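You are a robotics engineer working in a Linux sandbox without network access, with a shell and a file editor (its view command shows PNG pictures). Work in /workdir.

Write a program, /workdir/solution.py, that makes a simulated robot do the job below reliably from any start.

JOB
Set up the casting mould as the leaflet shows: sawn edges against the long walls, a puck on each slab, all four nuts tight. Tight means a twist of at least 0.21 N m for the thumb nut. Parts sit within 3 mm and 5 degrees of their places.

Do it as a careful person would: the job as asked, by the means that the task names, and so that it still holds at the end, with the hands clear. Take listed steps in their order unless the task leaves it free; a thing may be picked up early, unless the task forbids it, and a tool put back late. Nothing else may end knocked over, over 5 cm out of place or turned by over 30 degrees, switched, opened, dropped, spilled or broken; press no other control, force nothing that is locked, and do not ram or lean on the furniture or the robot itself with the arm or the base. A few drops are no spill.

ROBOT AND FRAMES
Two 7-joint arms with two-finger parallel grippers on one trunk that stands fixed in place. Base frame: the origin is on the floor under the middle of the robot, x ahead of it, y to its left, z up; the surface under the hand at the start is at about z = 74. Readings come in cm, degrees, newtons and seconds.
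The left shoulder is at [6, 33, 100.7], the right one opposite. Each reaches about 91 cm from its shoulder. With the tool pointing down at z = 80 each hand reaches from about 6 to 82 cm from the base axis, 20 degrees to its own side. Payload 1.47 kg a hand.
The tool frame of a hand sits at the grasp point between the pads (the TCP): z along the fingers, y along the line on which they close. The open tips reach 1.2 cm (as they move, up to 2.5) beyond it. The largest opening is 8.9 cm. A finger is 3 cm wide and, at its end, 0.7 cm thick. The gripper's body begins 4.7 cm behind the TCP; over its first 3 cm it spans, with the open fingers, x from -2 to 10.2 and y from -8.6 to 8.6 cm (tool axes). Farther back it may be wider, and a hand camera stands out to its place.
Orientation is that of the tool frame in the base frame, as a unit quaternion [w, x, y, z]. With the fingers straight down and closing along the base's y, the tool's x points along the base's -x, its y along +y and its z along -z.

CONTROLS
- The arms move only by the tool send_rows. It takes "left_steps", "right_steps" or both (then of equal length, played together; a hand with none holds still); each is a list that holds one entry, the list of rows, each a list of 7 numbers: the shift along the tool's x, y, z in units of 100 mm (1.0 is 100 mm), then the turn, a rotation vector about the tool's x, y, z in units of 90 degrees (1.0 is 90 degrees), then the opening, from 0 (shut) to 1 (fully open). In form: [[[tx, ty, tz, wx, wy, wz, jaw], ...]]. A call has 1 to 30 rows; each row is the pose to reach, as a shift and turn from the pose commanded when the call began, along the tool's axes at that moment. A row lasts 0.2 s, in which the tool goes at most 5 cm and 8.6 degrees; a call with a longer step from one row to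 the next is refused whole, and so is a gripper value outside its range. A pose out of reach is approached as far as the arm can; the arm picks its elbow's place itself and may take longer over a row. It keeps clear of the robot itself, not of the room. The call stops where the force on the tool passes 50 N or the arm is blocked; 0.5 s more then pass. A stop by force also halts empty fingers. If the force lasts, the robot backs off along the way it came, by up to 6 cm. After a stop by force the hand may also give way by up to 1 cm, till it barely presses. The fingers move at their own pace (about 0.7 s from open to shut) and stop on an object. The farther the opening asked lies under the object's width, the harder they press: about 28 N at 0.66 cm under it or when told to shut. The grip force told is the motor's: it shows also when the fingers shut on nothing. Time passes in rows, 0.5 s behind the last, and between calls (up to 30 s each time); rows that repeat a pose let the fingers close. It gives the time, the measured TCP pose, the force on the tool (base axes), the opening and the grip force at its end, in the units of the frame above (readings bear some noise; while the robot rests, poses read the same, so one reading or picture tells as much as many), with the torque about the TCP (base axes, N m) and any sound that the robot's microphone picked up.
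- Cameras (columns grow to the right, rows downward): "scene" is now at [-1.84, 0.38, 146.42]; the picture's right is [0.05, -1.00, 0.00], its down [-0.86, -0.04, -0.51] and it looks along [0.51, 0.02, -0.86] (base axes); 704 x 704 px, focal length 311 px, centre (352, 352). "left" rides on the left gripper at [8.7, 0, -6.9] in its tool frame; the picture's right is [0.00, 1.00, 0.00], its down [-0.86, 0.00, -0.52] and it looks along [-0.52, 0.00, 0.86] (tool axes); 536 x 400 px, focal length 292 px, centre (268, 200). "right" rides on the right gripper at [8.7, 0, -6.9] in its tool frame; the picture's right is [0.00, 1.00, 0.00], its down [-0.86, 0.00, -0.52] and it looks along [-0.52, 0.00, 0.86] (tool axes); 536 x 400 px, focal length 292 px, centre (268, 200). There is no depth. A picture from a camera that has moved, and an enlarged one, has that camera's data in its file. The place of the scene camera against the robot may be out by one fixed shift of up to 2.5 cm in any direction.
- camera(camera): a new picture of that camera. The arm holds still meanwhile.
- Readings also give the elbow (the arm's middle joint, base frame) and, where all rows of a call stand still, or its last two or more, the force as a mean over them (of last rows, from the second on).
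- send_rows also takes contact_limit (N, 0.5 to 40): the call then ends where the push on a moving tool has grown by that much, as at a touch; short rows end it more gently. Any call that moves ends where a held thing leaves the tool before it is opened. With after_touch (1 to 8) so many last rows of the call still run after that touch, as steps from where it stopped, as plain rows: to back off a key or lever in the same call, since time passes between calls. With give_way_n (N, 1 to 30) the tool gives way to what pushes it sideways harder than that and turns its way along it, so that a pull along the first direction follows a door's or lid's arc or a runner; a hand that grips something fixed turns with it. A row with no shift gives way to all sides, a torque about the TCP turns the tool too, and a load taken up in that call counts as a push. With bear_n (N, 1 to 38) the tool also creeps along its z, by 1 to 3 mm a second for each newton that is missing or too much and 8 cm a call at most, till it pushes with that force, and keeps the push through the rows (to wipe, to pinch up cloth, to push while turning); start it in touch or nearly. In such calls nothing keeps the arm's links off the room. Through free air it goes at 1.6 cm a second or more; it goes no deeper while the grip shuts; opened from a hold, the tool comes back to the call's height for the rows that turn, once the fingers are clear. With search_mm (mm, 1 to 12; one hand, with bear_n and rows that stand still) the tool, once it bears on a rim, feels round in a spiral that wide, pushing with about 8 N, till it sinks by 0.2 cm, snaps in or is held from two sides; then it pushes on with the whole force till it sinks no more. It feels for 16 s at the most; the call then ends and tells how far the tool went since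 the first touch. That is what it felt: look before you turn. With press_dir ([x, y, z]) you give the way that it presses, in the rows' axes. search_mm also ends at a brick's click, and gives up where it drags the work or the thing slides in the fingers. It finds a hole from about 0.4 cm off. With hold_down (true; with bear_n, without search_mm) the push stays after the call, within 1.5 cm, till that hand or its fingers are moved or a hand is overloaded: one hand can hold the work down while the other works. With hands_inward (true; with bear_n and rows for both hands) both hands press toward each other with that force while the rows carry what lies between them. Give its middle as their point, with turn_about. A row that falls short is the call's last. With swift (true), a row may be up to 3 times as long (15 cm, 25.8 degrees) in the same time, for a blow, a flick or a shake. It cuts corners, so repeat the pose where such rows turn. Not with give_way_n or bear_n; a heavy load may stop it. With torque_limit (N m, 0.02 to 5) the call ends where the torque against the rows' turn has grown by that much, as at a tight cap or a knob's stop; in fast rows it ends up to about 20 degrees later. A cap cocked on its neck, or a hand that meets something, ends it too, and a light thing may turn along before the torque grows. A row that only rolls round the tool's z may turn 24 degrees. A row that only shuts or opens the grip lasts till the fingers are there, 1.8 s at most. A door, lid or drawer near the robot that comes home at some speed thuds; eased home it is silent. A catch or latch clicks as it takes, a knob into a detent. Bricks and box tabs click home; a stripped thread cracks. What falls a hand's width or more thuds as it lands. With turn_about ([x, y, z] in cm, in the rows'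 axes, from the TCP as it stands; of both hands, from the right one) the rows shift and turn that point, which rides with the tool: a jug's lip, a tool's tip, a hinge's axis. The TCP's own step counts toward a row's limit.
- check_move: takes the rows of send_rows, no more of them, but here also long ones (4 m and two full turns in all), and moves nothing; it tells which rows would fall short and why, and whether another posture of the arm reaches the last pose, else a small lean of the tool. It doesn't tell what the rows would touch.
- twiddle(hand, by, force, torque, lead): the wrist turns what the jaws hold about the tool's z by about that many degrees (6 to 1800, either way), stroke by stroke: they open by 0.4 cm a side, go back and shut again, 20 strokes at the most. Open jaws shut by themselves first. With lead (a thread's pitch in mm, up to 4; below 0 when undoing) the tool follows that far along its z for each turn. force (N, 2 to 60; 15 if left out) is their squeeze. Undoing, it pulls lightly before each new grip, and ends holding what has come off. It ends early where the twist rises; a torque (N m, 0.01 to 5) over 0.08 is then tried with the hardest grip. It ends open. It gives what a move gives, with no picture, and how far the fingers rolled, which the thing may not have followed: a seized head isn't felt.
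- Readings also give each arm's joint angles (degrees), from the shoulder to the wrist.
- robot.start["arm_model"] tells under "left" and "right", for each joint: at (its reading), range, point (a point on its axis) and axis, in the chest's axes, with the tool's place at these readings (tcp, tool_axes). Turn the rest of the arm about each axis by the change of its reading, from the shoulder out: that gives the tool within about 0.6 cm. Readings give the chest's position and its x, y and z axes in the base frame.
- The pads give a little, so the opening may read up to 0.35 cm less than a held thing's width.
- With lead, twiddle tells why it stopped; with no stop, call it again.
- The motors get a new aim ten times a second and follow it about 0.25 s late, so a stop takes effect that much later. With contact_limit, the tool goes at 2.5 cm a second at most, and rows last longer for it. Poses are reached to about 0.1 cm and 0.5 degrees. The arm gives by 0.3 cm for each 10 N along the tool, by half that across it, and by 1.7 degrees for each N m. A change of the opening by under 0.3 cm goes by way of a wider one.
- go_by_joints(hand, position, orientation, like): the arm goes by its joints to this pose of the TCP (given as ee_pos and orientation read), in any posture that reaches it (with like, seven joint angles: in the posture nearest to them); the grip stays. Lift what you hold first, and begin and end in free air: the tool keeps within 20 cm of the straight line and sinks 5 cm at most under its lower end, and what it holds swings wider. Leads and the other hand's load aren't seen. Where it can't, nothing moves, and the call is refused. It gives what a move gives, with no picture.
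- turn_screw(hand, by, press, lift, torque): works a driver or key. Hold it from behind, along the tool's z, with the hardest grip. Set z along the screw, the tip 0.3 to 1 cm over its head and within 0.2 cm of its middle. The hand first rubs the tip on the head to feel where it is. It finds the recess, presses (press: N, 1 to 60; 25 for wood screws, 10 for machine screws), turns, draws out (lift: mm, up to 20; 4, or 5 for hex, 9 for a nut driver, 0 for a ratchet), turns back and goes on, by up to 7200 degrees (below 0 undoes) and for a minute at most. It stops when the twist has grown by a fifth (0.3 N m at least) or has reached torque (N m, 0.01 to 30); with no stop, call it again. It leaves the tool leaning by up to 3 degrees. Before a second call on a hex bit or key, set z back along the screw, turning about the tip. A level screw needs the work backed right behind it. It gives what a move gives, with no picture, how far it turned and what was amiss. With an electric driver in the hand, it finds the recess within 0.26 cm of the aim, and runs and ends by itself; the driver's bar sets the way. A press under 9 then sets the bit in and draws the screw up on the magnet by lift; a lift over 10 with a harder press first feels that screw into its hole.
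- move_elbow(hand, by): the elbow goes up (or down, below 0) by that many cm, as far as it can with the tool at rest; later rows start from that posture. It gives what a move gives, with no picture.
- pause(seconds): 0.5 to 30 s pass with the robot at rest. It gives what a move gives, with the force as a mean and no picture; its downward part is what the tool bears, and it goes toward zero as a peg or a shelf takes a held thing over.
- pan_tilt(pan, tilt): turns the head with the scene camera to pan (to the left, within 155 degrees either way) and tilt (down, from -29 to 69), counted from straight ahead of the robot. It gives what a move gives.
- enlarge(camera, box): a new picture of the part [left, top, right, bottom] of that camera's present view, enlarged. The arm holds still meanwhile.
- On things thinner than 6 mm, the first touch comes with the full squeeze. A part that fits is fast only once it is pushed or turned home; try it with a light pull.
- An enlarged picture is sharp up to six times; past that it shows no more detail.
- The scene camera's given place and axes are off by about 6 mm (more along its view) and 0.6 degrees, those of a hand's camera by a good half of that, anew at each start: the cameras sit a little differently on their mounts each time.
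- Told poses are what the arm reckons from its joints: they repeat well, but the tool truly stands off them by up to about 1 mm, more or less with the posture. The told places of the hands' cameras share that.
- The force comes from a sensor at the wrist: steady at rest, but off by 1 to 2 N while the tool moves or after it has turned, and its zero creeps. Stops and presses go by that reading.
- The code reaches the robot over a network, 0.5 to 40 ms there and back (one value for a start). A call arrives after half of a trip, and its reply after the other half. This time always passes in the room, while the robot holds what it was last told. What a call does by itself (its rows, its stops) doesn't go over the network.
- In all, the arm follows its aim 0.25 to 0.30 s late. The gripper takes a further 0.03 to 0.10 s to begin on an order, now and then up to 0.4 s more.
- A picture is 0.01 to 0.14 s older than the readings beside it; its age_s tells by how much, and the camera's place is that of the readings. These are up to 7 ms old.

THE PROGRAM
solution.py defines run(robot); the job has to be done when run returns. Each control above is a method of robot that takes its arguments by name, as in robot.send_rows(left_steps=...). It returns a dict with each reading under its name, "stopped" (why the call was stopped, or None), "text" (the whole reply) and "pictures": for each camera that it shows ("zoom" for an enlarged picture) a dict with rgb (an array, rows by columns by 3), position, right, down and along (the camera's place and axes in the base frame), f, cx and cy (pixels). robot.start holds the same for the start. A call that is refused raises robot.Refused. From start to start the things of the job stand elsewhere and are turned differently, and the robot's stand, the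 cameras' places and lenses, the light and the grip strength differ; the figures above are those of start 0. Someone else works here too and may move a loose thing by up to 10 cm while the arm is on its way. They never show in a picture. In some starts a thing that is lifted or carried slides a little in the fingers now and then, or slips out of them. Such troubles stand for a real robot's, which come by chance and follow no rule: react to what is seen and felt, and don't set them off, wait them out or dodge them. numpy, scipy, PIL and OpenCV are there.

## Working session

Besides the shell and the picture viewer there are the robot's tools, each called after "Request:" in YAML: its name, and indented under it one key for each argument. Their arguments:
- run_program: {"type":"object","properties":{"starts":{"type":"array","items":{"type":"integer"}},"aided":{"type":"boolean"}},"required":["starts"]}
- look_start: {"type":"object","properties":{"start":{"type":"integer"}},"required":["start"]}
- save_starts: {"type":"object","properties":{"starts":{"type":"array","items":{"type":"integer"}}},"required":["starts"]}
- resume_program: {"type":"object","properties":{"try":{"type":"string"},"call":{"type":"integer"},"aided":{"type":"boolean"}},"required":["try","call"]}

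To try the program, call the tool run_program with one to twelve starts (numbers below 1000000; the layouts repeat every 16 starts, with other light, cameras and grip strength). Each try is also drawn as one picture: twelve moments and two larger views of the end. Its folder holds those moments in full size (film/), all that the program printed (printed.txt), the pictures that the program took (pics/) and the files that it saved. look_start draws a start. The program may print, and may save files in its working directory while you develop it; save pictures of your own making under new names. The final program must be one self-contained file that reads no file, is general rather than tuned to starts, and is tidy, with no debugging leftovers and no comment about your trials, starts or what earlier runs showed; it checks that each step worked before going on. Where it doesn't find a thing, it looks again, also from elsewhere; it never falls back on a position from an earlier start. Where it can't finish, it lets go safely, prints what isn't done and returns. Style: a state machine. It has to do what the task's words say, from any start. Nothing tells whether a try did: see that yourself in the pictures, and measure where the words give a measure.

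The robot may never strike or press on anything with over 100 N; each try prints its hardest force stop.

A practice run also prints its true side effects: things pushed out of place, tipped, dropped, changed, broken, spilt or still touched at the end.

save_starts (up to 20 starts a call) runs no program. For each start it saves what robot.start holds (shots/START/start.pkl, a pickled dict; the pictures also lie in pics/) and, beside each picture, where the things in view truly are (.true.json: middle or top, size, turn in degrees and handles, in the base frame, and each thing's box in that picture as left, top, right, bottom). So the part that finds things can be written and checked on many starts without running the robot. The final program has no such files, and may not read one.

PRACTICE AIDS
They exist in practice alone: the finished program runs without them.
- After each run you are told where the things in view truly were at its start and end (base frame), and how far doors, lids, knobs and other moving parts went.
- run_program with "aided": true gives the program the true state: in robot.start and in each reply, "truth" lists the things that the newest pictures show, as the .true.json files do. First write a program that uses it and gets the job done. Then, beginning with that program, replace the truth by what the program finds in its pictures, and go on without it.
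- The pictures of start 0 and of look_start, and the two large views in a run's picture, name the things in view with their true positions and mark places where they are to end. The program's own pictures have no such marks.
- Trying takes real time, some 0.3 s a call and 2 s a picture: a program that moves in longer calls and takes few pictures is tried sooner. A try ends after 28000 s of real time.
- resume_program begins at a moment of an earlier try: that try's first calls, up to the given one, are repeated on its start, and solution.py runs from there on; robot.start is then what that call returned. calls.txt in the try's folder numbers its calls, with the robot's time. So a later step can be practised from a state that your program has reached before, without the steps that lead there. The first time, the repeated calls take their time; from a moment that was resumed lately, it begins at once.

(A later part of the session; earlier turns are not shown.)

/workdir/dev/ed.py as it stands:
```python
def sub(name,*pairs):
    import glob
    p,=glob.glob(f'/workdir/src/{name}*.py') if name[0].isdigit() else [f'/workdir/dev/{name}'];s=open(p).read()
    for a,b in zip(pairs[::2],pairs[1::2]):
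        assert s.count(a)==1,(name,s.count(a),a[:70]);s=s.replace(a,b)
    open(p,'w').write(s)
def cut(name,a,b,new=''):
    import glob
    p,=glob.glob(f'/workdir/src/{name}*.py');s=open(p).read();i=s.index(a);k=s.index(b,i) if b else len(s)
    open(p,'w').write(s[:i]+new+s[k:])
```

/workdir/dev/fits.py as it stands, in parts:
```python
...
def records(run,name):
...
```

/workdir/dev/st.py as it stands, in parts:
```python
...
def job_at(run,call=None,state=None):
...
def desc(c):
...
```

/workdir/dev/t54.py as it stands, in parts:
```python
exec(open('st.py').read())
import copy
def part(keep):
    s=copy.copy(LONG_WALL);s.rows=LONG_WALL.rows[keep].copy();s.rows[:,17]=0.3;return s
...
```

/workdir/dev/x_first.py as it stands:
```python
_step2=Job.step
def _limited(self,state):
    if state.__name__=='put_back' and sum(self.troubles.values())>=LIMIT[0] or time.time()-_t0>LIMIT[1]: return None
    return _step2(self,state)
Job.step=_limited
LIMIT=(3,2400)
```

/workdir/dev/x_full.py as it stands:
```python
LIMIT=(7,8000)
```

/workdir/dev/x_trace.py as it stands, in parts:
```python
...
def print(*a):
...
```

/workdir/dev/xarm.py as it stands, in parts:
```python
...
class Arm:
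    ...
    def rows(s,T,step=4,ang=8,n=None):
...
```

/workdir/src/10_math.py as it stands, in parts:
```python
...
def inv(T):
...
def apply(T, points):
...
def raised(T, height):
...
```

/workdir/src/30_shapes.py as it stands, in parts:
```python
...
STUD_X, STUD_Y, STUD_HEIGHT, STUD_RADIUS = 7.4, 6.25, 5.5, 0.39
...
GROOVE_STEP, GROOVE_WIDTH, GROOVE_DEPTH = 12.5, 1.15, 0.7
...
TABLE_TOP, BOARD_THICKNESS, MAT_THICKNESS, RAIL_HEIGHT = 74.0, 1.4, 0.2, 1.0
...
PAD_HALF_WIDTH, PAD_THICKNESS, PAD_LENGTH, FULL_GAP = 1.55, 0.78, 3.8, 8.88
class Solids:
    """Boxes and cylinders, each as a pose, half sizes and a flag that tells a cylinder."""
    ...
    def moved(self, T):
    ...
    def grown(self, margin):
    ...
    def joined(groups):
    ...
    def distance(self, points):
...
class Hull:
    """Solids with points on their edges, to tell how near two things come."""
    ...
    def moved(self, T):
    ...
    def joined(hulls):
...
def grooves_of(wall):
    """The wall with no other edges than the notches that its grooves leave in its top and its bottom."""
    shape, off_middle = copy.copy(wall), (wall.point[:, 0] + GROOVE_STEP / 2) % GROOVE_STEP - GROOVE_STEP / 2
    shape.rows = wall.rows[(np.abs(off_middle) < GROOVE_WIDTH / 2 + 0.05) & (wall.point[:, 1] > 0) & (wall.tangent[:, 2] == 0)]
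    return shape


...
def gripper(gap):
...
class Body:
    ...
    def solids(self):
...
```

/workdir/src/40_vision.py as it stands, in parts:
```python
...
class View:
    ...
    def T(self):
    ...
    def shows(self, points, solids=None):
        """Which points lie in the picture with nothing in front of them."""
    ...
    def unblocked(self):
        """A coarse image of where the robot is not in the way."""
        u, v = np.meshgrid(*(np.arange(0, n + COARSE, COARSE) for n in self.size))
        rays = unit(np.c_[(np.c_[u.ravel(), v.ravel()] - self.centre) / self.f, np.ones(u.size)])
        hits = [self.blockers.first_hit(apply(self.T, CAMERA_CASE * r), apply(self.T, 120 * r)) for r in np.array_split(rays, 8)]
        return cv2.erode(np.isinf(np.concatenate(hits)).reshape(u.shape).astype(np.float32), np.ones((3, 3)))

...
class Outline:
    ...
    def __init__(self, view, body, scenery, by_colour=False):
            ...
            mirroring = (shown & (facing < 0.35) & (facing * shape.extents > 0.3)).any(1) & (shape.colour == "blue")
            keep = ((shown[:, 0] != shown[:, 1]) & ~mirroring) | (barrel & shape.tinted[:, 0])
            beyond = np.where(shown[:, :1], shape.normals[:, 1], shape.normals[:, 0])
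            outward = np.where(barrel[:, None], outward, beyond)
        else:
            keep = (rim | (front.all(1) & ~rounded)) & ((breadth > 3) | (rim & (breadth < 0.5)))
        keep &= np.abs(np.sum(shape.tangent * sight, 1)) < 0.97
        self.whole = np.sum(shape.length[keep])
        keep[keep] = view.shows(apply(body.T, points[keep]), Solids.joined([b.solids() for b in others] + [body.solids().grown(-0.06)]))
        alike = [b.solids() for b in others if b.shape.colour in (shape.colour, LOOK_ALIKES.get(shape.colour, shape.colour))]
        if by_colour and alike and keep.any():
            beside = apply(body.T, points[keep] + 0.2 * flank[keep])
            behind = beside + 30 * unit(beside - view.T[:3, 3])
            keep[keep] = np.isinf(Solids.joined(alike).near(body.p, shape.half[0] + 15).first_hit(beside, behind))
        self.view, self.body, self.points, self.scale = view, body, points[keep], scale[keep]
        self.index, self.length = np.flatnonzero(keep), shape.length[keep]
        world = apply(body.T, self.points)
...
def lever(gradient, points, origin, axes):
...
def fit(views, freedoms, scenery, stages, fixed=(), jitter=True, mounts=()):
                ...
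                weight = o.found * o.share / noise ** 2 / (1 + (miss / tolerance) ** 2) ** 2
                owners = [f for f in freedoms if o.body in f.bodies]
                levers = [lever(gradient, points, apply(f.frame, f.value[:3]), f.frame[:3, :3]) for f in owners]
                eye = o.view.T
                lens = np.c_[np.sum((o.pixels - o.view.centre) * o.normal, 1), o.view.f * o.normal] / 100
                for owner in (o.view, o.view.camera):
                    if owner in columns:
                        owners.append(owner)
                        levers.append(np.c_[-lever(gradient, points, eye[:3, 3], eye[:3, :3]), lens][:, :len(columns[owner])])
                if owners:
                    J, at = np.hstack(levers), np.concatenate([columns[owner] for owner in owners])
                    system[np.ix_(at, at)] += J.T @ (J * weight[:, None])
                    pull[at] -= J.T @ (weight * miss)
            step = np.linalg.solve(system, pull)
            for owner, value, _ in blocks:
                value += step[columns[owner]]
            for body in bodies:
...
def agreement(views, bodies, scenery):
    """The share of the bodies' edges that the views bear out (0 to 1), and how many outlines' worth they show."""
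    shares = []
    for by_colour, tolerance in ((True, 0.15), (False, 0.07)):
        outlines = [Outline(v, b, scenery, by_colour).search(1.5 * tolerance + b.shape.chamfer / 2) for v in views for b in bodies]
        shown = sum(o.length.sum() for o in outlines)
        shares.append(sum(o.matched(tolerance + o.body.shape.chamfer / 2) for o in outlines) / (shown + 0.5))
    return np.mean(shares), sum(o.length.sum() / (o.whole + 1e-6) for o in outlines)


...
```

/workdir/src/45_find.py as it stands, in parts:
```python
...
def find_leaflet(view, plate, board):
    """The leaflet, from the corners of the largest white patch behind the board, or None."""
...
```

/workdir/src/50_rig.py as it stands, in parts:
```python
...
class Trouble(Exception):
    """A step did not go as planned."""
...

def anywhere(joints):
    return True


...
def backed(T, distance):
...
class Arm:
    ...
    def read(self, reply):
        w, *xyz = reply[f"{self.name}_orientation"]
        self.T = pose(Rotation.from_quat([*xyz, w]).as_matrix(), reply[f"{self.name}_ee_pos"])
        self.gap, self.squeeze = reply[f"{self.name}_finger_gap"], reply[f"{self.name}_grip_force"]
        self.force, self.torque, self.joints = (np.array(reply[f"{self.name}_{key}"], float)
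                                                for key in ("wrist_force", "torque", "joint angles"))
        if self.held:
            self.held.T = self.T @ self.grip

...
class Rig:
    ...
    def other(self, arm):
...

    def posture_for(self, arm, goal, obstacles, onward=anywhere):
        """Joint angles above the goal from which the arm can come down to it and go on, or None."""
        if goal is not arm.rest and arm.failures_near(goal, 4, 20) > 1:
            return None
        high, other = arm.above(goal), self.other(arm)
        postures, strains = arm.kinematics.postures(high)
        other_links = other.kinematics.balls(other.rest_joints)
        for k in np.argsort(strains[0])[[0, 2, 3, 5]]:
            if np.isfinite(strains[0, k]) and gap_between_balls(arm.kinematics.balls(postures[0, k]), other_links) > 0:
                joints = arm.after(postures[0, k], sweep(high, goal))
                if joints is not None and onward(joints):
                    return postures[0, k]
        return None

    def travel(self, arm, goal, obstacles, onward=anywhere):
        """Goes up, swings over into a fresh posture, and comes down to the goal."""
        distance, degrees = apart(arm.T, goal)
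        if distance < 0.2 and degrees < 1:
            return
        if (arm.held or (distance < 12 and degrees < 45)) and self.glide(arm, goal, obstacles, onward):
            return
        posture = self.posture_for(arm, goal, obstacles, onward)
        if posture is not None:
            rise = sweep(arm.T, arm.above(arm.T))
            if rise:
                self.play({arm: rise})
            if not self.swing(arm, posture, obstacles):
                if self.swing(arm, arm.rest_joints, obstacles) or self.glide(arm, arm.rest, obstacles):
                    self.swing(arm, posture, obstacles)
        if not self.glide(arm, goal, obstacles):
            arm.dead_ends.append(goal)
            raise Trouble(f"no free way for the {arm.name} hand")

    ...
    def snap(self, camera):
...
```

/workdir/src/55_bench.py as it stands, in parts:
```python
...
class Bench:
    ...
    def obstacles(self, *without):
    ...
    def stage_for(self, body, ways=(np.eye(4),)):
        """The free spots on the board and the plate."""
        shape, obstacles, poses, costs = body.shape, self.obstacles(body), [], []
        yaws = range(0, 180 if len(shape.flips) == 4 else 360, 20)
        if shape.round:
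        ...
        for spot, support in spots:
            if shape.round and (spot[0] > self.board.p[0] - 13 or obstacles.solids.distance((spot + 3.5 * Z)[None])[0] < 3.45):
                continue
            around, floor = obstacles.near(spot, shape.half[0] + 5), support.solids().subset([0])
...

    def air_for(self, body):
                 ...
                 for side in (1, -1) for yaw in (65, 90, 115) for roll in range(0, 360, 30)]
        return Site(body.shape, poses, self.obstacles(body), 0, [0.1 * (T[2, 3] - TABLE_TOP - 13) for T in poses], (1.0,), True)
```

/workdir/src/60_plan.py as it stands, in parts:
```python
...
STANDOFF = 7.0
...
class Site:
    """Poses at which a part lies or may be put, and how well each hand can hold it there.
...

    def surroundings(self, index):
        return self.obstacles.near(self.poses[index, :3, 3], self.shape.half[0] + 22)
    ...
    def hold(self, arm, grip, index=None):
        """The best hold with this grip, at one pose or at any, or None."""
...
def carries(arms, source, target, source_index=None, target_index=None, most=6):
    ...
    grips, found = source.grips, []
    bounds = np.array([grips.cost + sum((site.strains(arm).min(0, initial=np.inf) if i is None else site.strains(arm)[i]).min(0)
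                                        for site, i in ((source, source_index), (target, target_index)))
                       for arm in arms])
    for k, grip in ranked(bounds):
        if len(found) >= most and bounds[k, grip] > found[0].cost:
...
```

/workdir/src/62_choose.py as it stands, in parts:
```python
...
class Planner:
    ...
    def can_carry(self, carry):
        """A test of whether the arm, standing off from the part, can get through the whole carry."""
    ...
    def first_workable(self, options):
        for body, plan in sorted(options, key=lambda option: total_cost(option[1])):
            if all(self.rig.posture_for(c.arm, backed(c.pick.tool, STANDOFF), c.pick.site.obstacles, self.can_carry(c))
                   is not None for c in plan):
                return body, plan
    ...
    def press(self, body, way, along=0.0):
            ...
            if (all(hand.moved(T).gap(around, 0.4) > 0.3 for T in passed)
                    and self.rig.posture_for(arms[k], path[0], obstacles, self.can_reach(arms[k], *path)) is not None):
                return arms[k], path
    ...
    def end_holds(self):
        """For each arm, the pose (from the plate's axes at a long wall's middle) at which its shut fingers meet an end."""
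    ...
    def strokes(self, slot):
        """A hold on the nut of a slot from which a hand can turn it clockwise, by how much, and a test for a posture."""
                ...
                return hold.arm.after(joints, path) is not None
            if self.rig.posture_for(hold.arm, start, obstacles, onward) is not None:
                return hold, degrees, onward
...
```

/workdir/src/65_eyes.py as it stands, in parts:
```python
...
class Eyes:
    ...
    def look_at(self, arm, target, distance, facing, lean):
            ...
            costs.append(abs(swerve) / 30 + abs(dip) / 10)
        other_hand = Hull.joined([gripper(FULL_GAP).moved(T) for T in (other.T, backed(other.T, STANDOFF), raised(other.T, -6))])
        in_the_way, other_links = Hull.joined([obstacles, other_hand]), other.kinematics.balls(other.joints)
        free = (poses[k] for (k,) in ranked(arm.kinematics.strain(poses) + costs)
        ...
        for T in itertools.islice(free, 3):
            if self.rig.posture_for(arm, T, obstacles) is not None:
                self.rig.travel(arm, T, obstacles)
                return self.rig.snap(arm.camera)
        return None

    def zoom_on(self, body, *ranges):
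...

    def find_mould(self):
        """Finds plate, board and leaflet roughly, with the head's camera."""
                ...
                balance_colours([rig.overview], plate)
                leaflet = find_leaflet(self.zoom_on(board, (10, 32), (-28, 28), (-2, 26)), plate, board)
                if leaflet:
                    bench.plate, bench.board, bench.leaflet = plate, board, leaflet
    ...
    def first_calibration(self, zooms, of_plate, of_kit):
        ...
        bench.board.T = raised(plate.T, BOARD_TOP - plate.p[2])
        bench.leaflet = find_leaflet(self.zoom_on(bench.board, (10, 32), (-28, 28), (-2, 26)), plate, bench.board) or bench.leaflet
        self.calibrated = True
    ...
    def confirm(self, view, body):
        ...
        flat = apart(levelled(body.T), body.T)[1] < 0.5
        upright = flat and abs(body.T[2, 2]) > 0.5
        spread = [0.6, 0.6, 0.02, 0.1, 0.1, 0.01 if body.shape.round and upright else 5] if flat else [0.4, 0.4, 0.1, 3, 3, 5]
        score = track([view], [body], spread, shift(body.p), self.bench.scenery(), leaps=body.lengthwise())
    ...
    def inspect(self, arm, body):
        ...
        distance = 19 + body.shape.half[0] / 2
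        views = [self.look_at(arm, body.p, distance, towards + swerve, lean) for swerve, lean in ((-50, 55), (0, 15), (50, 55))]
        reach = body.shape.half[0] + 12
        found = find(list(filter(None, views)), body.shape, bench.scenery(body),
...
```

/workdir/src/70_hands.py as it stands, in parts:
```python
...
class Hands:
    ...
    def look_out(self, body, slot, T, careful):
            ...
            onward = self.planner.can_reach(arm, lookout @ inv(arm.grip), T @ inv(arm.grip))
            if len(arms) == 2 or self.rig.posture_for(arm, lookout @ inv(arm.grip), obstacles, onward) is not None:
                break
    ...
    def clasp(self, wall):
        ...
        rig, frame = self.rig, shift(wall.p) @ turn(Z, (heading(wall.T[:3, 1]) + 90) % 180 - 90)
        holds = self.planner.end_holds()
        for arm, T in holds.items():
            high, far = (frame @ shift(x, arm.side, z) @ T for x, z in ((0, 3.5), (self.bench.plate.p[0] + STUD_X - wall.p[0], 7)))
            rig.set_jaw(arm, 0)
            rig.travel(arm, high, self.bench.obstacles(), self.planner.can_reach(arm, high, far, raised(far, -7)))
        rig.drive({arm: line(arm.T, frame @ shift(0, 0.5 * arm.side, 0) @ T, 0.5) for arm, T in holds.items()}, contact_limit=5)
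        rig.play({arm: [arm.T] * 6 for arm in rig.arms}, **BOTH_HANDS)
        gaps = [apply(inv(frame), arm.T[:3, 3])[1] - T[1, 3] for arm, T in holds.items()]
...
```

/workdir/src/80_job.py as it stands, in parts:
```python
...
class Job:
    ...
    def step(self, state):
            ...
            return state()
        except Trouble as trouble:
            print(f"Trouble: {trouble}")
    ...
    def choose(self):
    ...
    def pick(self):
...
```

```bash
cd /workdir/dev && cat > e1.py <<'E'
from ed import *
sub('50','''def anywhere(joints):''','''class NoWay(Trouble):
    """A hand has no free way to where it should go."""


def anywhere(_joints):''',
'''        self.gap, self.squeeze = reply[f"{self.name}_finger_gap"], reply[f"{self.name}_grip_force"]
''','''        self.gap = reply[f"{self.name}_finger_gap"]
''',
'def posture_for(self, arm, goal, obstacles, onward=anywhere)','def posture_for(self, arm, goal, onward=anywhere)',
'self.posture_for(arm, goal, obstacles, onward)','self.posture_for(arm, goal, onward)',
'raise Trouble(f"no free way','raise NoWay(f"no free way')
sub('62','''            if all(self.rig.posture_for(c.arm, backed(c.pick.tool, STANDOFF), c.pick.site.obstacles, self.can_carry(c))
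                   is not None for c in plan):''','''            if all(self.rig.posture_for(c.arm, backed(c.pick.tool, STANDOFF), self.can_carry(c)) is not None for c in plan):''',
'posture_for(arms[k], path[0], obstacles, ','posture_for(arms[k], path[0], ',
'posture_for(hold.arm, start, obstacles, onward)','posture_for(hold.arm, start, onward)')
sub('65','''            if self.rig.posture_for(arm, T, obstacles) is not None:
                self.rig.travel(arm, T, obstacles)
                return self.rig.snap(arm.camera)
''','''            if self.rig.posture_for(arm, T) is not None:
                with contextlib.suppress(NoWay):
                    self.rig.travel(arm, T, obstacles)
                    return self.rig.snap(arm.camera)
''',
'''        other_hand = Hull.joined([gripper(FULL_GAP).moved(T) for T in (other.T, backed(other.T, STANDOFF), raised(other.T, -6))])
        in_the_way, other_links = Hull.joined([obstacles, other_hand]), ''','''        other_hand = [gripper(FULL_GAP).moved(T) for T in (other.T, backed(other.T, STANDOFF), raised(other.T, -6))]
        in_the_way, other_links = Hull.joined([obstacles, *other_hand]), ''',
'''    def find_mould(self):''','''    def look_for_leaflet(self, plate, board):
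        return find_leaflet(self.zoom_on(board, (10, 32), (-28, 28), (-2, 26)), plate, board)

    def find_mould(self):''',
'''leaflet = find_leaflet(self.zoom_on(board, (10, 32), (-28, 28), (-2, 26)), plate, board)
                if''','''leaflet = self.look_for_leaflet(plate, board)
                if''',
'find_leaflet(self.zoom_on(bench.board, (10, 32), (-28, 28), (-2, 26)), plate, bench.board) or','self.look_for_leaflet(plate, bench.board) or',
'''        upright = flat and abs(body.T[2, 2]) > 0.5
        spread = [0.6, 0.6, 0.02, 0.1, 0.1, 0.01 if body.shape.round and upright else 5] if flat''','''        spin = 0.01 if body.shape.round and abs(body.T[2, 2]) > 0.5 else 5
        spread = [0.6, 0.6, 0.02, 0.1, 0.1, spin] if flat''',
'''towards + swerve, lean) for swerve, lean in (''','''towards + swerve, lean)
                 for swerve, lean in (''')
sub('70','lookout @ inv(arm.grip), obstacles, onward) is','lookout @ inv(arm.grip), onward) is',
'''        holds = self.planner.end_holds()
''','''        holds, way = self.planner.end_holds(), self.bench.plate.p[0] + STUD_X - wall.p[0]
''','(self.bench.plate.p[0] + STUD_X - wall.p[0], 7)','(way, 7)',
'''for arm, T in holds.items()}, contact_limit=5)''','''for arm, T in holds.items()},
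                  contact_limit=5)''')
sub('10','import copy\n','import contextlib\nimport copy\n')
sub('30','''    shape.rows = wall.rows[(np.abs(off_middle) < GROOVE_WIDTH / 2 + 0.05) & (wall.point[:, 1] > 0) & (wall.tangent[:, 2] == 0)]''',
'''    in_groove = (np.abs(off_middle) < GROOVE_WIDTH / 2 + 0.05) & (wall.point[:, 1] > 0)
    shape.rows = wall.rows[in_groove & (wall.tangent[:, 2] == 0)]''')
sub('40','''apply(self.T, 120 * r)) for r in np.array_split(rays, 8)]''','''apply(self.T, 120 * r))
                for r in np.array_split(rays, 8)]''',
'''        keep[keep] = view.shows(apply(body.T, points[keep]), Solids.joined([b.solids() for b in others] + [body.solids().grown(-0.06)]))''',
'''        covers = Solids.joined([b.solids() for b in others] + [body.solids().grown(-0.06)])
        keep[keep] = view.shows(apply(body.T, points[keep]), covers)''',
'''                        levers.append(np.c_[-lever(gradient, points, eye[:3, 3], eye[:3, :3]), lens][:, :len(columns[owner])])''',
'''                        mount = -lever(gradient, points, eye[:3, 3], eye[:3, :3])
                        levers.append(np.c_[mount, lens][:, :len(columns[owner])])''',
'''b.shape.chamfer / 2) for v in views for b in bodies]''','''b.shape.chamfer / 2)
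                    for v in views for b in bodies]''')
sub('55','''            if shape.round and (spot[0] > self.board.p[0] - 13 or obstacles.solids.distance((spot + 3.5 * Z)[None])[0] < 3.45):
''','''            crowded = obstacles.solids.distance((spot + 3.5 * Z)[None])[0] < 3.45
            if shape.round and (crowded or spot[0] > self.board.p[0] - 13):
''',
'''        return Site(body.shape, poses, self.obstacles(body), 0, [0.1 * (T[2, 3] - TABLE_TOP - 13) for T in poses], (1.0,), True)''',
'''        costs = [0.1 * (T[2, 3] - TABLE_TOP - 13) for T in poses]
        return Site(body.shape, poses, self.obstacles(body), 0, costs, margins=(1.0,), aloft=True)''')
sub('60','''    bounds = np.array([grips.cost + sum((site.strains(arm).min(0, initial=np.inf) if i is None else site.strains(arm)[i]).min(0)
                                        for site, i in ((source, source_index), (target, target_index)))
                       for arm in arms])
''','''    bounds = np.array([grips.cost + source.least_strains(arm, source_index) + target.least_strains(arm, target_index)
                       for arm in arms])
''','''    def surroundings(self, index):''','''    def least_strains(self, arm, index=None):
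        """Cost by grip, at one pose or at the best."""
        strains = self.strains(arm)
        return (strains.min(0, initial=np.inf) if index is None else strains[index]).min(0)

    def surroundings(self, index):''')
sub('80','''        except Trouble as trouble:''','''        except (Trouble, ValueError, IndexError, cv2.error) as trouble:''')
E
python3 e1.py; cd ..; cat src/40_vision.py
```

```text
# ---------------------------------------------------------------------------
# Pictures, and fitting shapes to their edges
# ---------------------------------------------------------------------------

COARSE = 8
CAMERA_CASE = 2.0
LOOK_ALIKES = {"steel": "white", "white": "steel", "red": "scarlet"}


def ramp(value, low, high):
    return np.clip((value - low) / (high - low), 0, 1)


def colour_mask(rgb, colour):
    """How well each pixel fits a colour of the kit, from 0 to 1."""
    r, g, b = np.moveaxis(np.log(rgb + 6), -1, 0)
    ruddy, warm = r - g, g - b
    if colour == "blue":
        return ramp(b - r, 0.15, 0.4)
    if colour == "red":
        return ramp(ruddy - 0.15 * warm, 0.25, 0.45)
    if colour == "scarlet":
        return ramp(ruddy - 0.6 * warm, 0.62, 0.78)
    if colour == "yellow":
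        return ramp(warm, 0.38, 0.6) * ramp(ruddy, 0.55, 0.43)
    level, grey = g - np.percentile(g[::4, ::4], 60), ramp(np.abs(r - b), 0.3, 0.12)
    if colour == "white":
        return grey * ramp(level, -0.15, 0.2)
    if colour == "steel":
        return grey * ramp(level, -0.75, -0.45)
    if colour == "black":
        return ramp(level, -0.4, -1.1)
    return np.maximum(grey * ramp(level, -0.1, -0.35), ramp(level, -0.8, -1.3) * ramp(np.abs(r - b - 0.2), 0.6, 0.45))


class Camera:
    """What has been learnt about a camera: its colour cast, and how it differs from what is told of it.

    `mount` holds three shifts, three turns, and the changes of focal length and centre in hundredths of the former.
    """

    def __init__(self, name):
        self.name, self.mount, self.balance = name, np.zeros(9), np.ones(3, np.float32)
        self.mount_spread = np.r_[np.repeat((2.0, 0.8) if name == "scene" else (0.3, 0.4), 3), 0.8, 0.3, 0.3]
        self.jitter = np.array([0.03] * 3 + [0.02] * 3 if name == "scene" else [0.06] * 3 + [0.08] * 3)


class View:
    """One picture, with the robot's parts that may hide things in it."""

    def __init__(self, picture, camera, blockers):
        axes = np.column_stack([picture[k] for k in ("right", "down", "along")])
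        self.told = pose(Rotation.from_matrix(axes).as_matrix(), picture["position"])
        self.told_f, self.told_centre = picture["f"], np.array([picture["cx"], picture["cy"]]) - 0.5
        self.raw = np.asarray(picture["rgb"])
        self.rgb = cv2.GaussianBlur(self.raw.astype(np.float32), (0, 0), 0.6)
        self.size = np.array(self.rgb.shape[1::-1])
        self.camera, self.blockers, self.masks = camera, blockers, {}
        self.own, self.jitter = np.zeros(6), camera.jitter

    f = property(lambda self: self.told_f * (1 + self.camera.mount[6] / 100))
    centre = property(lambda self: self.told_centre + self.told_f * self.camera.mount[7:] / 100)

    @property
    def T(self):
        return self.told @ from_vector(self.camera.mount[:6]) @ from_vector(self.own)

    def twin(self):
        """The same picture, with a pose that can be fitted without changing this one."""
        twin = copy.copy(self)
        twin.own = self.own.copy()
        return twin

    def project(self, points):
        q = apply(inv(self.T), points)
        return self.centre + self.f * q[..., :2] / np.maximum(q[..., 2:], 1e-3)

    def inside(self, pixels, margin=0):
        return np.all((pixels >= margin) & (pixels <= self.size - 1 - margin), -1)

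    def shows(self, points, solids=None):
        """Which points lie in the picture with nothing in front of them."""
        eye = self.T[:3, 3]
        seen = self.inside(self.project(points), 2)
        if seen.any():
            solids = Solids.joined([self.blockers] + ([solids] if solids else []))
            spots = points[seen]
            middle = spots.mean(0)
            towards = solids.T[:, :3, 3] - middle
            way = eye - middle
            off = np.linalg.norm(towards - np.clip(towards @ way / (way @ way), 0, 1)[:, None] * way, axis=1)
            spread = np.linalg.norm(spots - middle, axis=1).max()
            solids = solids.subset(off < spread + np.linalg.norm(solids.half, axis=1))
            rays = unit(eye - spots)
            seen[seen] = np.isinf(solids.first_hit(spots + 0.12 * rays, eye - CAMERA_CASE * rays))
        return seen

    def unblocked(self):
        """A coarse image of where the robot is not in the way."""
        u, v = np.meshgrid(*(np.arange(0, n + COARSE, COARSE) for n in self.size))
        rays = unit(np.c_[(np.c_[u.ravel(), v.ravel()] - self.centre) / self.f, np.ones(u.size)])
        hits = [self.blockers.first_hit(apply(self.T, CAMERA_CASE * r), apply(self.T, 120 * r))
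                for r in np.array_split(rays, 8)]
        return cv2.erode(np.isinf(np.concatenate(hits)).reshape(u.shape).astype(np.float32), np.ones((3, 3)))

    def open_at(self, pixels):
        return self.inside(pixels) & (self.sample(self.unblocked, pixels / COARSE) > 0.5)

    @staticmethod
    def sample(image, pixels):
        count = pixels.size // 2
        grid = np.zeros((count // 256 + 1, 256, 2), np.float32)
        grid.reshape(-1, 2)[:count] = np.clip(pixels.reshape(-1, 2), -9, 9999)
        values = cv2.remap(image, grid, None, cv2.INTER_LINEAR, borderMode=cv2.BORDER_REPLICATE)
        return values.reshape(-1, *image.shape[2:])[:count].reshape(pixels.shape[:-1] + image.shape[2:])

    def mask(self, colour):
        if colour not in self.masks:
            self.masks[colour] = colour_mask(self.rgb * self.camera.balance, colour).astype(np.float32)
        return self.masks[colour]


class Outline:
    """The edge points of a body that a view shows."""

    def __init__(self, view, body, scenery, by_colour=False):
        shape, R, others = body.shape, body.T[:3, :3], [b for b in scenery if b is not body]
        sight = apply(inv(body.T), view.T[:3, 3]) - shape.point
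        scale = view.f / np.linalg.norm(sight, axis=1)
        sight = unit(sight)
        facing = np.einsum("nfk,nk->nf", shape.normals, sight)
        front = facing > 0
        barrel, rounded = ~shape.normals.any((1, 2)), shape.radius > 0.17
        flank = unit(np.cross(shape.tangent, sight))
        outward = np.where(barrel[:, None], flank * np.sign(shape.radius)[:, None], shape.normals.sum(1))
        flank *= np.sign(np.sum(flank * outward, 1, keepdims=True) + 1e-9)
        rim = barrel | (front[:, 0] != front[:, 1])
        points = shape.point + np.where(rim[:, None], flank, unit(outward)) * np.abs(shape.radius)[:, None]
        breadth = np.where(front, facing * shape.extents * scale[:, None], 99).min(1)
        if by_colour:
            shown = (facing > 0.1) & shape.tinted
            mirroring = (shown & (facing < 0.35) & (facing * shape.extents > 0.3)).any(1) & (shape.colour == "blue")
            keep = ((shown[:, 0] != shown[:, 1]) & ~mirroring) | (barrel & shape.tinted[:, 0])
            beyond = np.where(shown[:, :1], shape.normals[:, 1], shape.normals[:, 0])
            outward = np.where(barrel[:, None], outward, beyond)
        else:
            keep = (rim | (front.all(1) & ~rounded)) & ((breadth > 3) | (rim & (breadth < 0.5)))
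        keep &= np.abs(np.sum(shape.tangent * sight, 1)) < 0.97
        self.whole = np.sum(shape.length[keep])
        covers = Solids.joined([b.solids() for b in others] + [body.solids().grown(-0.06)])
        keep[keep] = view.shows(apply(body.T, points[keep]), covers)
        alike = [b.solids() for b in others if b.shape.colour in (shape.colour, LOOK_ALIKES.get(shape.colour, shape.colour))]
        if by_colour and alike and keep.any():
            beside = apply(body.T, points[keep] + 0.2 * flank[keep])
            behind = beside + 30 * unit(beside - view.T[:3, 3])
            keep[keep] = np.isinf(Solids.joined(alike).near(body.p, shape.half[0] + 15).first_hit(beside, behind))
        self.view, self.body, self.points, self.scale = view, body, points[keep], scale[keep]
        self.index, self.length = np.flatnonzero(keep), shape.length[keep]
        world = apply(body.T, self.points)
        self.pixels = view.project(world)
        along = (view.project(world + 0.01 * shape.tangent[keep] @ R.T) - self.pixels) / 0.01
        self.along = unit(along)
        self.normal = self.along[:, ::-1] * [1, -1]
        away = view.project(world + 0.01 * outward[keep] @ R.T) - self.pixels
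        self.normal *= np.sign(np.sum(away * self.normal, 1, keepdims=True) + 1e-12)
        self.share = np.minimum(np.linalg.norm(along, axis=1) * self.length / 10, np.minimum(1, self.length / 0.6))
        self.by_colour = by_colour
        self.offset, self.found = np.zeros(len(world)), np.zeros(len(world), bool)

    def profiles(self, image, steps):
        line = self.pixels[:, None] + steps[None, :, None] * self.normal[:, None]
        return sum(View.sample(image, line + k * self.along[:, None]) for k in (-1, 0, 1)) / 3

    def search(self, reach):
        """Looks across each edge point, as far as `reach` cm, for the edge in the picture."""
        if not len(self.points):
            return self
        limit = np.maximum(reach * self.scale, 2.0)[:, None]
        steps = np.arange(-np.ceil(limit.max()) - 4, np.ceil(limit.max()) + 4.1, 0.5)
        if self.by_colour:
            line = self.profiles(self.view.mask(self.body.shape.colour), steps)
            slope, least = -ndimage.gaussian_filter1d(line, 2.0, axis=1, order=1), 0.06
        else:
            line = self.profiles(self.view.rgb, steps)
            change = ndimage.gaussian_filter1d(line, 1.0, axis=1, order=1)
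            slope, least = np.sqrt(np.square(change) @ np.float32([0.3, 0.5, 0.2])), 1.5
        before, here, after = slope[:, :-2], slope[:, 1:-1], slope[:, 2:]
        steps = steps[1:-1]
        peak = (here >= before) & (here > after) & (here > least) & (np.abs(steps) <= limit)
        peak &= here > 0.5 * ndimage.maximum_filter1d(here, 13, axis=1)
        merit = peak * np.sqrt(np.clip(here, 0, 10 * least)) * np.exp(-(steps / limit) ** 2)
        rows, best = np.arange(len(merit)), merit.argmax(1)
        a, b, c = before[rows, best], here[rows, best], after[rows, best]
        self.found = merit[rows, best] > 0
        self.offset = steps[best] + 0.5 * np.clip(0.5 * (c - a) / np.maximum(2 * b - a - c, 1e-6), -1, 1)
        return self

    def misfit(self):
        """Pixel distances from the found edges, the points, and how the distances grow as they move."""
        camera = self.view.T
        world = apply(self.body.T, self.points)
        q = apply(inv(camera), world)
        slant = q[:, :2] / q[:, 2:]
        miss = np.sum((self.view.centre + self.view.f * slant - self.pixels) * self.normal, 1) - self.offset
        gradient = np.c_[self.normal, -np.sum(self.normal * slant, 1)] * self.view.f / q[:, 2:]
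        return miss, world, gradient @ camera[:3, :3].T

    def matched(self, tolerance):
        """Length of the outline that lies within `tolerance` cm (or a pixel) of an edge in the picture."""
        return np.sum(self.length[self.found & (np.abs(self.offset) < np.maximum(1.0, tolerance * self.scale))])


class Freedom:
    """How far some bodies may be off together: three shifts and three turns in the axes of a frame."""

    def __init__(self, bodies, spread, frame=None):
        self.bodies = bodies if isinstance(bodies, list) else [bodies]
        self.frame = shift(self.bodies[0].p) if frame is None else frame
        self.spread, self.value = np.array(spread, float), np.zeros(6)

    def motion(self):
        return self.frame @ from_vector(self.value) @ inv(self.frame)


def lever(gradient, points, origin, axes):
    return np.c_[gradient @ axes, np.radians(np.cross(points - origin, gradient) @ axes)]


ROUGH = ((1.2, True), (0.7, True), (0.35, True))
WIDE = ((0.8, False), (0.4, False))
FINE = ((0.2, False), (0.1, False), (0.06, False))


def fit(views, freedoms, scenery, stages, fixed=(), jitter=True, mounts=()):
    """Moves bodies and cameras, within their freedom, till the edges lie on those in the pictures.

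    `scenery` lists the bodies that may hide edges; `fixed` bodies are matched but stay.
    """
    bodies = list(dict.fromkeys([b for f in freedoms for b in f.bodies] + list(fixed)))
    origin = {b: b.T for b in bodies}
    shaky = list(views) if jitter else []
    blocks = ([(f, f.value, f.spread) for f in freedoms] + [(v, v.own, v.jitter) for v in shaky]
              + [(c, c.mount, c.mount_spread) for c in mounts])
    ends = np.cumsum([len(value) for _, value, _ in blocks])
    columns = {owner: np.arange(end - len(value), end) for (owner, value, _), end in zip(blocks, ends)}
    prior = 1 / np.concatenate([spread for _, _, spread in blocks]) ** 2
    outlines = []
    for reach, by_colour in stages:
        outlines = [Outline(v, b, scenery, by_colour and bool(b.shape.colour)).search(reach) for b in bodies for v in views]
        outlines = [o for o in outlines if o.found.any()]
        for tightness in (1.0, 0.6, 0.35, 0.25):
            system = np.diag(prior)
            pull = -prior * np.concatenate([value for _, value, _ in blocks])
            for o in outlines:
                miss, points, gradient = o.misfit()
                noise = np.hypot(0.6, 0.04 * o.scale) if by_colour else np.hypot(0.25, 0.01 * o.scale)
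                tolerance = np.maximum(tightness * reach * o.scale, 1.5 * noise)
                weight = o.found * o.share / noise ** 2 / (1 + (miss / tolerance) ** 2) ** 2
                owners = [f for f in freedoms if o.body in f.bodies]
                levers = [lever(gradient, points, apply(f.frame, f.value[:3]), f.frame[:3, :3]) for f in owners]
                eye = o.view.T
                lens = np.c_[np.sum((o.pixels - o.view.centre) * o.normal, 1), o.view.f * o.normal] / 100
                for owner in (o.view, o.view.camera):
                    if owner in columns:
                        owners.append(owner)
                        mount = -lever(gradient, points, eye[:3, 3], eye[:3, :3])
                        levers.append(np.c_[mount, lens][:, :len(columns[owner])])
                if owners:
                    J, at = np.hstack(levers), np.concatenate([columns[owner] for owner in owners])
                    system[np.ix_(at, at)] += J.T @ (J * weight[:, None])
                    pull[at] -= J.T @ (weight * miss)
            step = np.linalg.solve(system, pull)
            for owner, value, _ in blocks:
                value += step[columns[owner]]
            for body in bodies:
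                body.T = origin[body]
                for f in freedoms:
                    if body in f.bodies:
                        body.T = f.motion() @ body.T
    return outlines


def agreement(views, bodies, scenery):
    """The share of the bodies' edges that the views bear out (0 to 1), and how many outlines' worth they show."""
    shares = []
    for by_colour, tolerance in ((True, 0.15), (False, 0.07)):
        outlines = [Outline(v, b, scenery, by_colour).search(1.5 * tolerance + b.shape.chamfer / 2)
                    for v in views for b in bodies]
        shown = sum(o.length.sum() for o in outlines)
        shares.append(sum(o.matched(tolerance + o.body.shape.chamfer / 2) for o in outlines) / (shown + 0.5))
    return np.mean(shares), sum(o.length.sum() / (o.whole + 1e-6) for o in outlines)


def track(views, bodies, spread, frame, scenery, enough=0.85, leaps=()):
    """Fits bodies that move as one, from near by and if need be from further off. Returns their agreement.

    `leaps` are larger shifts that they may have made.
    """
    start, tries = [b.T for b in bodies], []
    ways = [(stages, np.zeros(3)) for stages in (FINE, ROUGH[1:] + FINE, WIDE + FINE, ((2.0, True),) + ROUGH + FINE)]
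    for stages, leap in ways + [(WIDE + FINE, leap) for leap in leaps]:
        for body, T in zip(bodies, start):
            body.T = shift(leap) @ T
        fit(views, [Freedom(bodies, spread, frame)], scenery, stages, jitter=False)
        doubt = 0.02 * bool(tries) + 0.04 * min(1, bodies[0].moved_since(start[0]))
        tries.append((agreement(views, bodies, scenery)[0] - doubt, [b.T for b in bodies]))
        if tries[-1][0] > enough:
            break
    score, poses = max(tries, key=lambda pair: pair[0])
    for body, T in zip(bodies, poses):
        body.T = T
    return score
```

```bash
cd /workdir && export OMP_NUM_THREADS=1 OPENBLAS_NUM_THREADS=1 && grep -n "squeeze\|posture_for" dev/x_first.py dev/x_full.py dev/env.py; cp -r src bak/9 && python3 dev/build.py dev/x_first.py dev/x_full.py && cd dev && sed -i "s/(('022_start74',53),.*)):/(('022_start74',53),('022_start74',232)):/" t59.py && python3 t59.py && cat > t60.py <<'E'
exec(open('st.py').read())
import time
D=[d for d in records('023_start89','states') if d['state']=='choose']
for d in D[1::3]:
    j=job_at('023_start89',d['call'],'choose');t=time.time()
    s=j.choose();print(d['call'],s.__name__,[desc(c) for c in j.plan or ()],round(time.time()-t))
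j=job_at('023_start89',None,'tighten');print(j.planner.strokes(j.slot)[1])
E
python3 t60.py
```

```text
3055 lines
[[65.51, 26.82, 77.1, np.float64(0.0)], [74.41, 30.71, 77.1, np.float64(0.0)]]
022_start74 53 [65.5 26.8 77.1] ['l:-0/0>80/0 s9 $7.3 op 4.4 roll 0 z79.0'] 7
[[62.71, 26.83, 77.1, np.float64(0.0)], [74.4, 30.72, 77.1, np.float64(0.0)]]
022_start74 232 [62.7 26.8 77.1] ['l:-0/28>-90/28 s6 $3.9 op 4.4 roll 0 z79.4'] 5
130 approach ['l:-43/31>-90/28 s-1 $0.4'] 0
199 approach ['r:0/15>0/15 s-0 $0.3'] 0
254 approach ['r:90/28>93/28 s-0 $2.5'] 0
301 approach ['l:-81/28>-93/28 s-0 $2.0'] 0
354 push_home [] 0
400 approach ['l:-176/31>-0/15 s-0 $0.8'] 0
454 approach ['l:0/40>-0/40 s-3 $2.7'] 0
697 approach ['r:-45/38>45/38 s-1 $1.0'] 0
1126 review [] 0
75
```

Request:
run_program:
  starts: [82,85,86,88,92,93,94,95,96,97,98,100]

```text
start 82: the program crashed; ended at 3 s after 1 calls; force stops 0; side effects: none; picture: runs/024_start82/film.png
truly, at the start (base frame, cm): long mould wall middle [60.9, 52.6, 76.7], turned -16.0 degrees; long mould wall middle [65.5, 41.8, 77.1], turned -180.0 degrees; short mould wall middle [73.5, -28.8, 77.1], turned -90.0 degrees; short mould wall middle [73.6, -38.3, 74.5], turned -88.0 degrees; short mould wall middle [56.2, -35.5, 77.1], turned -101.0 degrees; red live-edge slab middle [58.0, -14.2, 76.3], turned 0.0 degrees; hold-down puck middle [47.8, 8.7, 74.8], turned -52.0 degrees; yellow live-edge slab middle [58.0, -21.7, 76.3], turned 0.0 degrees; hold-down puck middle [57.6, 0.9, 76.2], turned -127.0 degrees; yellow live-edge slab middle [73.0, -14.2, 76.3], turned 0.0 degrees; hold-down puck middle [47.8, -2.4, 75.3], turned 11.0 degrees; red live-edge slab middle [73.0, -21.7, 76.3], turned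 0.0 degrees; hold-down puck middle [50.8, -6.5, 76.2], turned 178.0 degrees; clamp bar middle [71.0, 35.5, 77.0], turned -90.0 degrees; clamp bar middle [71.0, 29.5, 77.0], turned -90.0 degrees; thumb nut middle [46.9, 32.6, 75.1], turned -80.0 degrees
truly, at the end (base frame, cm): long mould wall middle [60.9, 52.6, 76.7], turned -16.0 degrees; long mould wall middle [65.5, 41.8, 77.1], turned -180.0 degrees; short mould wall middle [73.5, -28.8, 77.1], turned -90.0 degrees; short mould wall middle [73.6, -38.3, 74.5], turned -88.0 degrees; short mould wall middle [56.2, -35.5, 77.1], turned -101.0 degrees; red live-edge slab middle [58.0, -14.2, 76.3], turned 0.0 degrees; hold-down puck middle [47.8, 8.7, 74.8], turned -52.0 degrees; yellow live-edge slab middle [58.0, -21.7, 76.3], turned 0.0 degrees; hold-down puck middle [57.6, 0.9, 76.2], turned -127.0 degrees; yellow live-edge slab middle [73.0, -14.2, 76.3], turned 0.0 degrees; hold-down puck middle [47.8, -2.4, 75.3], turned 11.0 degrees; red live-edge slab middle [73.0, -21.7, 76.3], turned 0.0 degrees; hold-down puck middle [50.8, -6.5, 76.2], turned 178.0 degrees; clamp bar middle [71.0, 35.5, 77.0], turned -90.0 degrees; clamp bar middle [71.0, 29.5, 77.0], turned -90.0 degrees; thumb nut middle [46.9, 32.6, 75.1], turned -80.0 degrees
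Traceback (most recent call last):
  File "solution.py", line 2971, in run
    Job(robot).run()
    ~~~~~~~~~~~~~~^^
  File "solution.py", line 2773, in run
    state = self.step(state)
  File "solution.py", line 3049, in _limited
    return _step2(self,state)
  File "solution.py", line 3023, in _stepped
    r=_step(self,state)
  File "solution.py", line 2777, in step
    return state()
  File "solution.py", line 2787, in begin
    self.rig.park(arm, self.bench.obstacles())
    ~~~~~~~~~~~~~^^^^^^^^^^^^^^^^^^^^^^^^^^^^^
  File "solution.py", line 1461, in park
    self.travel(arm, arm.rest, obstacles)
    ~~~~~~~~~~~^^^^^^^^^^^^^^^^^^^^^^^^^^
  File "solution.py", line 1452, in travel
    if not self.swing(arm, posture, obstacles):
           ~~~~~~~~~~^^^^^^^^^^^^^^^^^^^^^^^^^
  File "solution.py", line 1470, in swing
    self.call("go_by_joints", hand=arm.name, position=poses[-1][:3, 3].tolist(), orientation=[w, *xyz],
    ~~~~~~~~~^^^^^^^^^^^^^^^^^^^^^^^^^^^^^^^^^^^^^^^^^^^^^^^^^^^^^^^^^^^^^^^^^^^^^^^^^^^^^^^^^^^^^^^^^^
  File "solution.py", line 2993, in _traced
    note('  >',a.name[0],control if not st else f'{len(st[0])}r',opts or '','p',a.T[:3,3],'z',a.T[:3,2],'f',a.force,'t',a.torque,'gap',a.gap,a.squeeze,'q',a.joints.round().astype(int),*extra)
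                                                                                                                                             ^^^^^^^^^
AttributeError: 'Arm' object has no attribute 'squeeze'

start 85: the program crashed; ended at 3 s after 1 calls; force stops 0; side effects: none; picture: runs/024_start85/film.png
truly, at the start (base frame, cm): long mould wall middle [67.6, 45.1, 75.2], turned -175.0 degrees; long mould wall middle [67.5, 33.0, 77.1], turned 2.0 degrees; short mould wall middle [73.5, -38.8, 77.1], turned -90.0 degrees; short mould wall middle [60.3, -49.5, 75.4], turned 90.0 degrees; short mould wall middle [52.8, -44.7, 77.1], turned -164.0 degrees; red live-edge slab middle [58.0, -24.2, 76.3], turned 0.0 degrees; hold-down puck middle [58.3, 1.3, 76.2], turned -59.0 degrees; yellow live-edge slab middle [58.0, -31.7, 76.3], turned 0.0 degrees; hold-down puck middle [52.4, -1.0, 76.2], turned -146.0 degrees; yellow live-edge slab middle [73.0, -24.2, 76.3], turned 0.0 degrees; hold-down puck middle [51.9, -9.4, 76.2], turned -90.0 degrees; red live-edge slab middle [76.5, -32.4, 76.3], turned -8.0 degrees; hold-down puck middle [47.0, -19.1, 74.8], turned -28.0 degrees; clamp bar middle [71.0, 25.5, 77.0], turned -90.0 degrees; clamp bar middle [71.0, 19.5, 77.0], turned -90.0 degrees; thumb nut middle [47.1, 29.7, 75.1], turned 110.0 degrees
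truly, at the end (base frame, cm): long mould wall middle [67.6, 45.1, 75.2], turned -175.0 degrees; long mould wall middle [67.5, 33.0, 77.1], turned 2.0 degrees; short mould wall middle [73.5, -38.8, 77.1], turned -90.0 degrees; short mould wall middle [60.3, -49.5, 75.4], turned 90.0 degrees; short mould wall middle [52.8, -44.7, 77.1], turned -164.0 degrees; red live-edge slab middle [58.0, -24.2, 76.3], turned 0.0 degrees; hold-down puck middle [58.3, 1.3, 76.2], turned -59.0 degrees; yellow live-edge slab middle [58.0, -31.7, 76.3], turned 0.0 degrees; hold-down puck middle [52.4, -1.0, 76.2], turned -146.0 degrees; yellow live-edge slab middle [73.0, -24.2, 76.3], turned 0.0 degrees; hold-down puck middle [51.9, -9.4, 76.2], turned -90.0 degrees; red live-edge slab middle [76.5, -32.4, 76.3], turned -8.0 degrees; hold-down puck middle [47.0, -19.1, 74.8], turned -28.0 degrees; clamp bar middle [71.0, 25.5, 77.0], turned -90.0 degrees; clamp bar middle [71.0, 19.5, 77.0], turned -90.0 degrees; thumb nut middle [47.1, 29.7, 75.1], turned 110.0 degrees
Traceback (most recent call last):
  File "solution.py", line 2971, in run
    Job(robot).run()
    ~~~~~~~~~~~~~~^^
  File "solution.py", line 2773, in run
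    state = self.step(state)
  File "solution.py", line 3049, in _limited
    return _step2(self,state)
  File "solution.py", line 3023, in _stepped
    r=_step(self,state)
  File "solution.py", line 2777, in step
    return state()
  File "solution.py", line 2787, in begin
    self.rig.park(arm, self.bench.obstacles())
    ~~~~~~~~~~~~~^^^^^^^^^^^^^^^^^^^^^^^^^^^^^
  File "solution.py", line 1461, in park
    self.travel(arm, arm.rest, obstacles)
    ~~~~~~~~~~~^^^^^^^^^^^^^^^^^^^^^^^^^^
  File "solution.py", line 1452, in travel
    if not self.swing(arm, posture, obstacles):
           ~~~~~~~~~~^^^^^^^^^^^^^^^^^^^^^^^^^
  File "solution.py", line 1470, in swing
    self.call("go_by_joints", hand=arm.name, position=poses[-1][:3, 3].tolist(), orientation=[w, *xyz],
    ~~~~~~~~~^^^^^^^^^^^^^^^^^^^^^^^^^^^^^^^^^^^^^^^^^^^^^^^^^^^^^^^^^^^^^^^^^^^^^^^^^^^^^^^^^^^^^^^^^^
  File "solution.py", line 2993, in _traced
    note('  >',a.name[0],control if not st else f'{len(st[0])}r',opts or '','p',a.T[:3,3],'z',a.T[:3,2],'f',a.force,'t',a.torque,'gap',a.gap,a.squeeze,'q',a.joints.round().astype(int),*extra)
                                                                                                                                             ^^^^^^^^^
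AttributeError: 'Arm' object has no attribute 'squeeze'

start 86: the program crashed; ended at 3 s after 1 calls; force stops 0; side effects: none; picture: runs/024_start86/film.png
truly, at the start (base frame, cm): long mould wall middle [73.8, 50.3, 75.2], turned 175.0 degrees; long mould wall middle [70.5, 36.8, 77.1], turned -180.0 degrees; short mould wall middle [78.5, -33.8, 77.1], turned -90.0 degrees; short mould wall middle [81.2, -44.4, 74.5], turned 106.0 degrees; short mould wall middle [67.9, -43.9, 76.7], turned -180.0 degrees; red live-edge slab middle [67.9, -18.6, 76.3], turned 178.0 degrees; hold-down puck middle [59.9, 3.7, 76.2], turned -41.0 degrees; yellow live-edge slab middle [58.7, -31.5, 76.3], turned 175.0 degrees; hold-down puck middle [55.0, 1.9, 76.2], turned -150.0 degrees; yellow live-edge slab middle [82.1, -18.2, 76.3], turned -179.0 degrees; hold-down puck middle [55.5, -8.3, 76.2], turned 89.0 degrees; red live-edge slab middle [78.0, -26.7, 76.3], turned 0.0 degrees; hold-down puck middle [54.3, -12.3, 76.2], turned -101.0 degrees; clamp bar middle [76.0, 30.5, 77.0], turned -90.0 degrees; clamp bar middle [76.0, 24.5, 77.0], turned -90.0 degrees; thumb nut middle [52.1, 30.0, 75.3], turned 92.0 degrees
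truly, at the end (base frame, cm): long mould wall middle [73.8, 50.3, 75.2], turned 175.0 degrees; long mould wall middle [70.5, 36.8, 77.1], turned -180.0 degrees; short mould wall middle [78.5, -33.8, 77.1], turned -90.0 degrees; short mould wall middle [81.2, -44.4, 74.5], turned 106.0 degrees; short mould wall middle [67.9, -43.9, 76.7], turned -180.0 degrees; red live-edge slab middle [67.9, -18.6, 76.3], turned 178.0 degrees; hold-down puck middle [59.9, 3.7, 76.2], turned -41.0 degrees; yellow live-edge slab middle [58.7, -31.5, 76.3], turned 175.0 degrees; hold-down puck middle [55.0, 1.9, 76.2], turned -150.0 degrees; yellow live-edge slab middle [82.1, -18.2, 76.3], turned -179.0 degrees; hold-down puck middle [55.5, -8.3, 76.2], turned 89.0 degrees; red live-edge slab middle [78.0, -26.7, 76.3], turned 0.0 degrees; hold-down puck middle [54.3, -12.3, 76.2], turned -101.0 degrees; clamp bar middle [76.0, 30.5, 77.0], turned -90.0 degrees; clamp bar middle [76.0, 24.5, 77.0], turned -90.0 degrees; thumb nut middle [52.1, 30.0, 75.3], turned 92.0 degrees
Traceback (most recent call last):
  File "solution.py", line 2971, in run
    Job(robot).run()
    ~~~~~~~~~~~~~~^^
  File "solution.py", line 2773, in run
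    state = self.step(state)
  File "solution.py", line 3049, in _limited
    return _step2(self,state)
  File "solution.py", line 3023, in _stepped
    r=_step(self,state)
  File "solution.py", line 2777, in step
    return state()
  File "solution.py", line 2787, in begin
    self.rig.park(arm, self.bench.obstacles())
    ~~~~~~~~~~~~~^^^^^^^^^^^^^^^^^^^^^^^^^^^^^
  File "solution.py", line 1461, in park
    self.travel(arm, arm.rest, obstacles)
    ~~~~~~~~~~~^^^^^^^^^^^^^^^^^^^^^^^^^^
  File "solution.py", line 1452, in travel
    if not self.swing(arm, posture, obstacles):
           ~~~~~~~~~~^^^^^^^^^^^^^^^^^^^^^^^^^
  File "solution.py", line 1470, in swing
    self.call("go_by_joints", hand=arm.name, position=poses[-1][:3, 3].tolist(), orientation=[w, *xyz],
    ~~~~~~~~~^^^^^^^^^^^^^^^^^^^^^^^^^^^^^^^^^^^^^^^^^^^^^^^^^^^^^^^^^^^^^^^^^^^^^^^^^^^^^^^^^^^^^^^^^^
  File "solution.py", line 2993, in _traced
    note('  >',a.name[0],control if not st else f'{len(st[0])}r',opts or '','p',a.T[:3,3],'z',a.T[:3,2],'f',a.force,'t',a.torque,'gap',a.gap,a.squeeze,'q',a.joints.round().astype(int),*extra)
                                                                                                                                             ^^^^^^^^^
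AttributeError: 'Arm' object has no attribute 'squeeze'

start 88: the program crashed; ended at 3 s after 1 calls; force stops 0; side effects: none; picture: runs/024_start88/film.png
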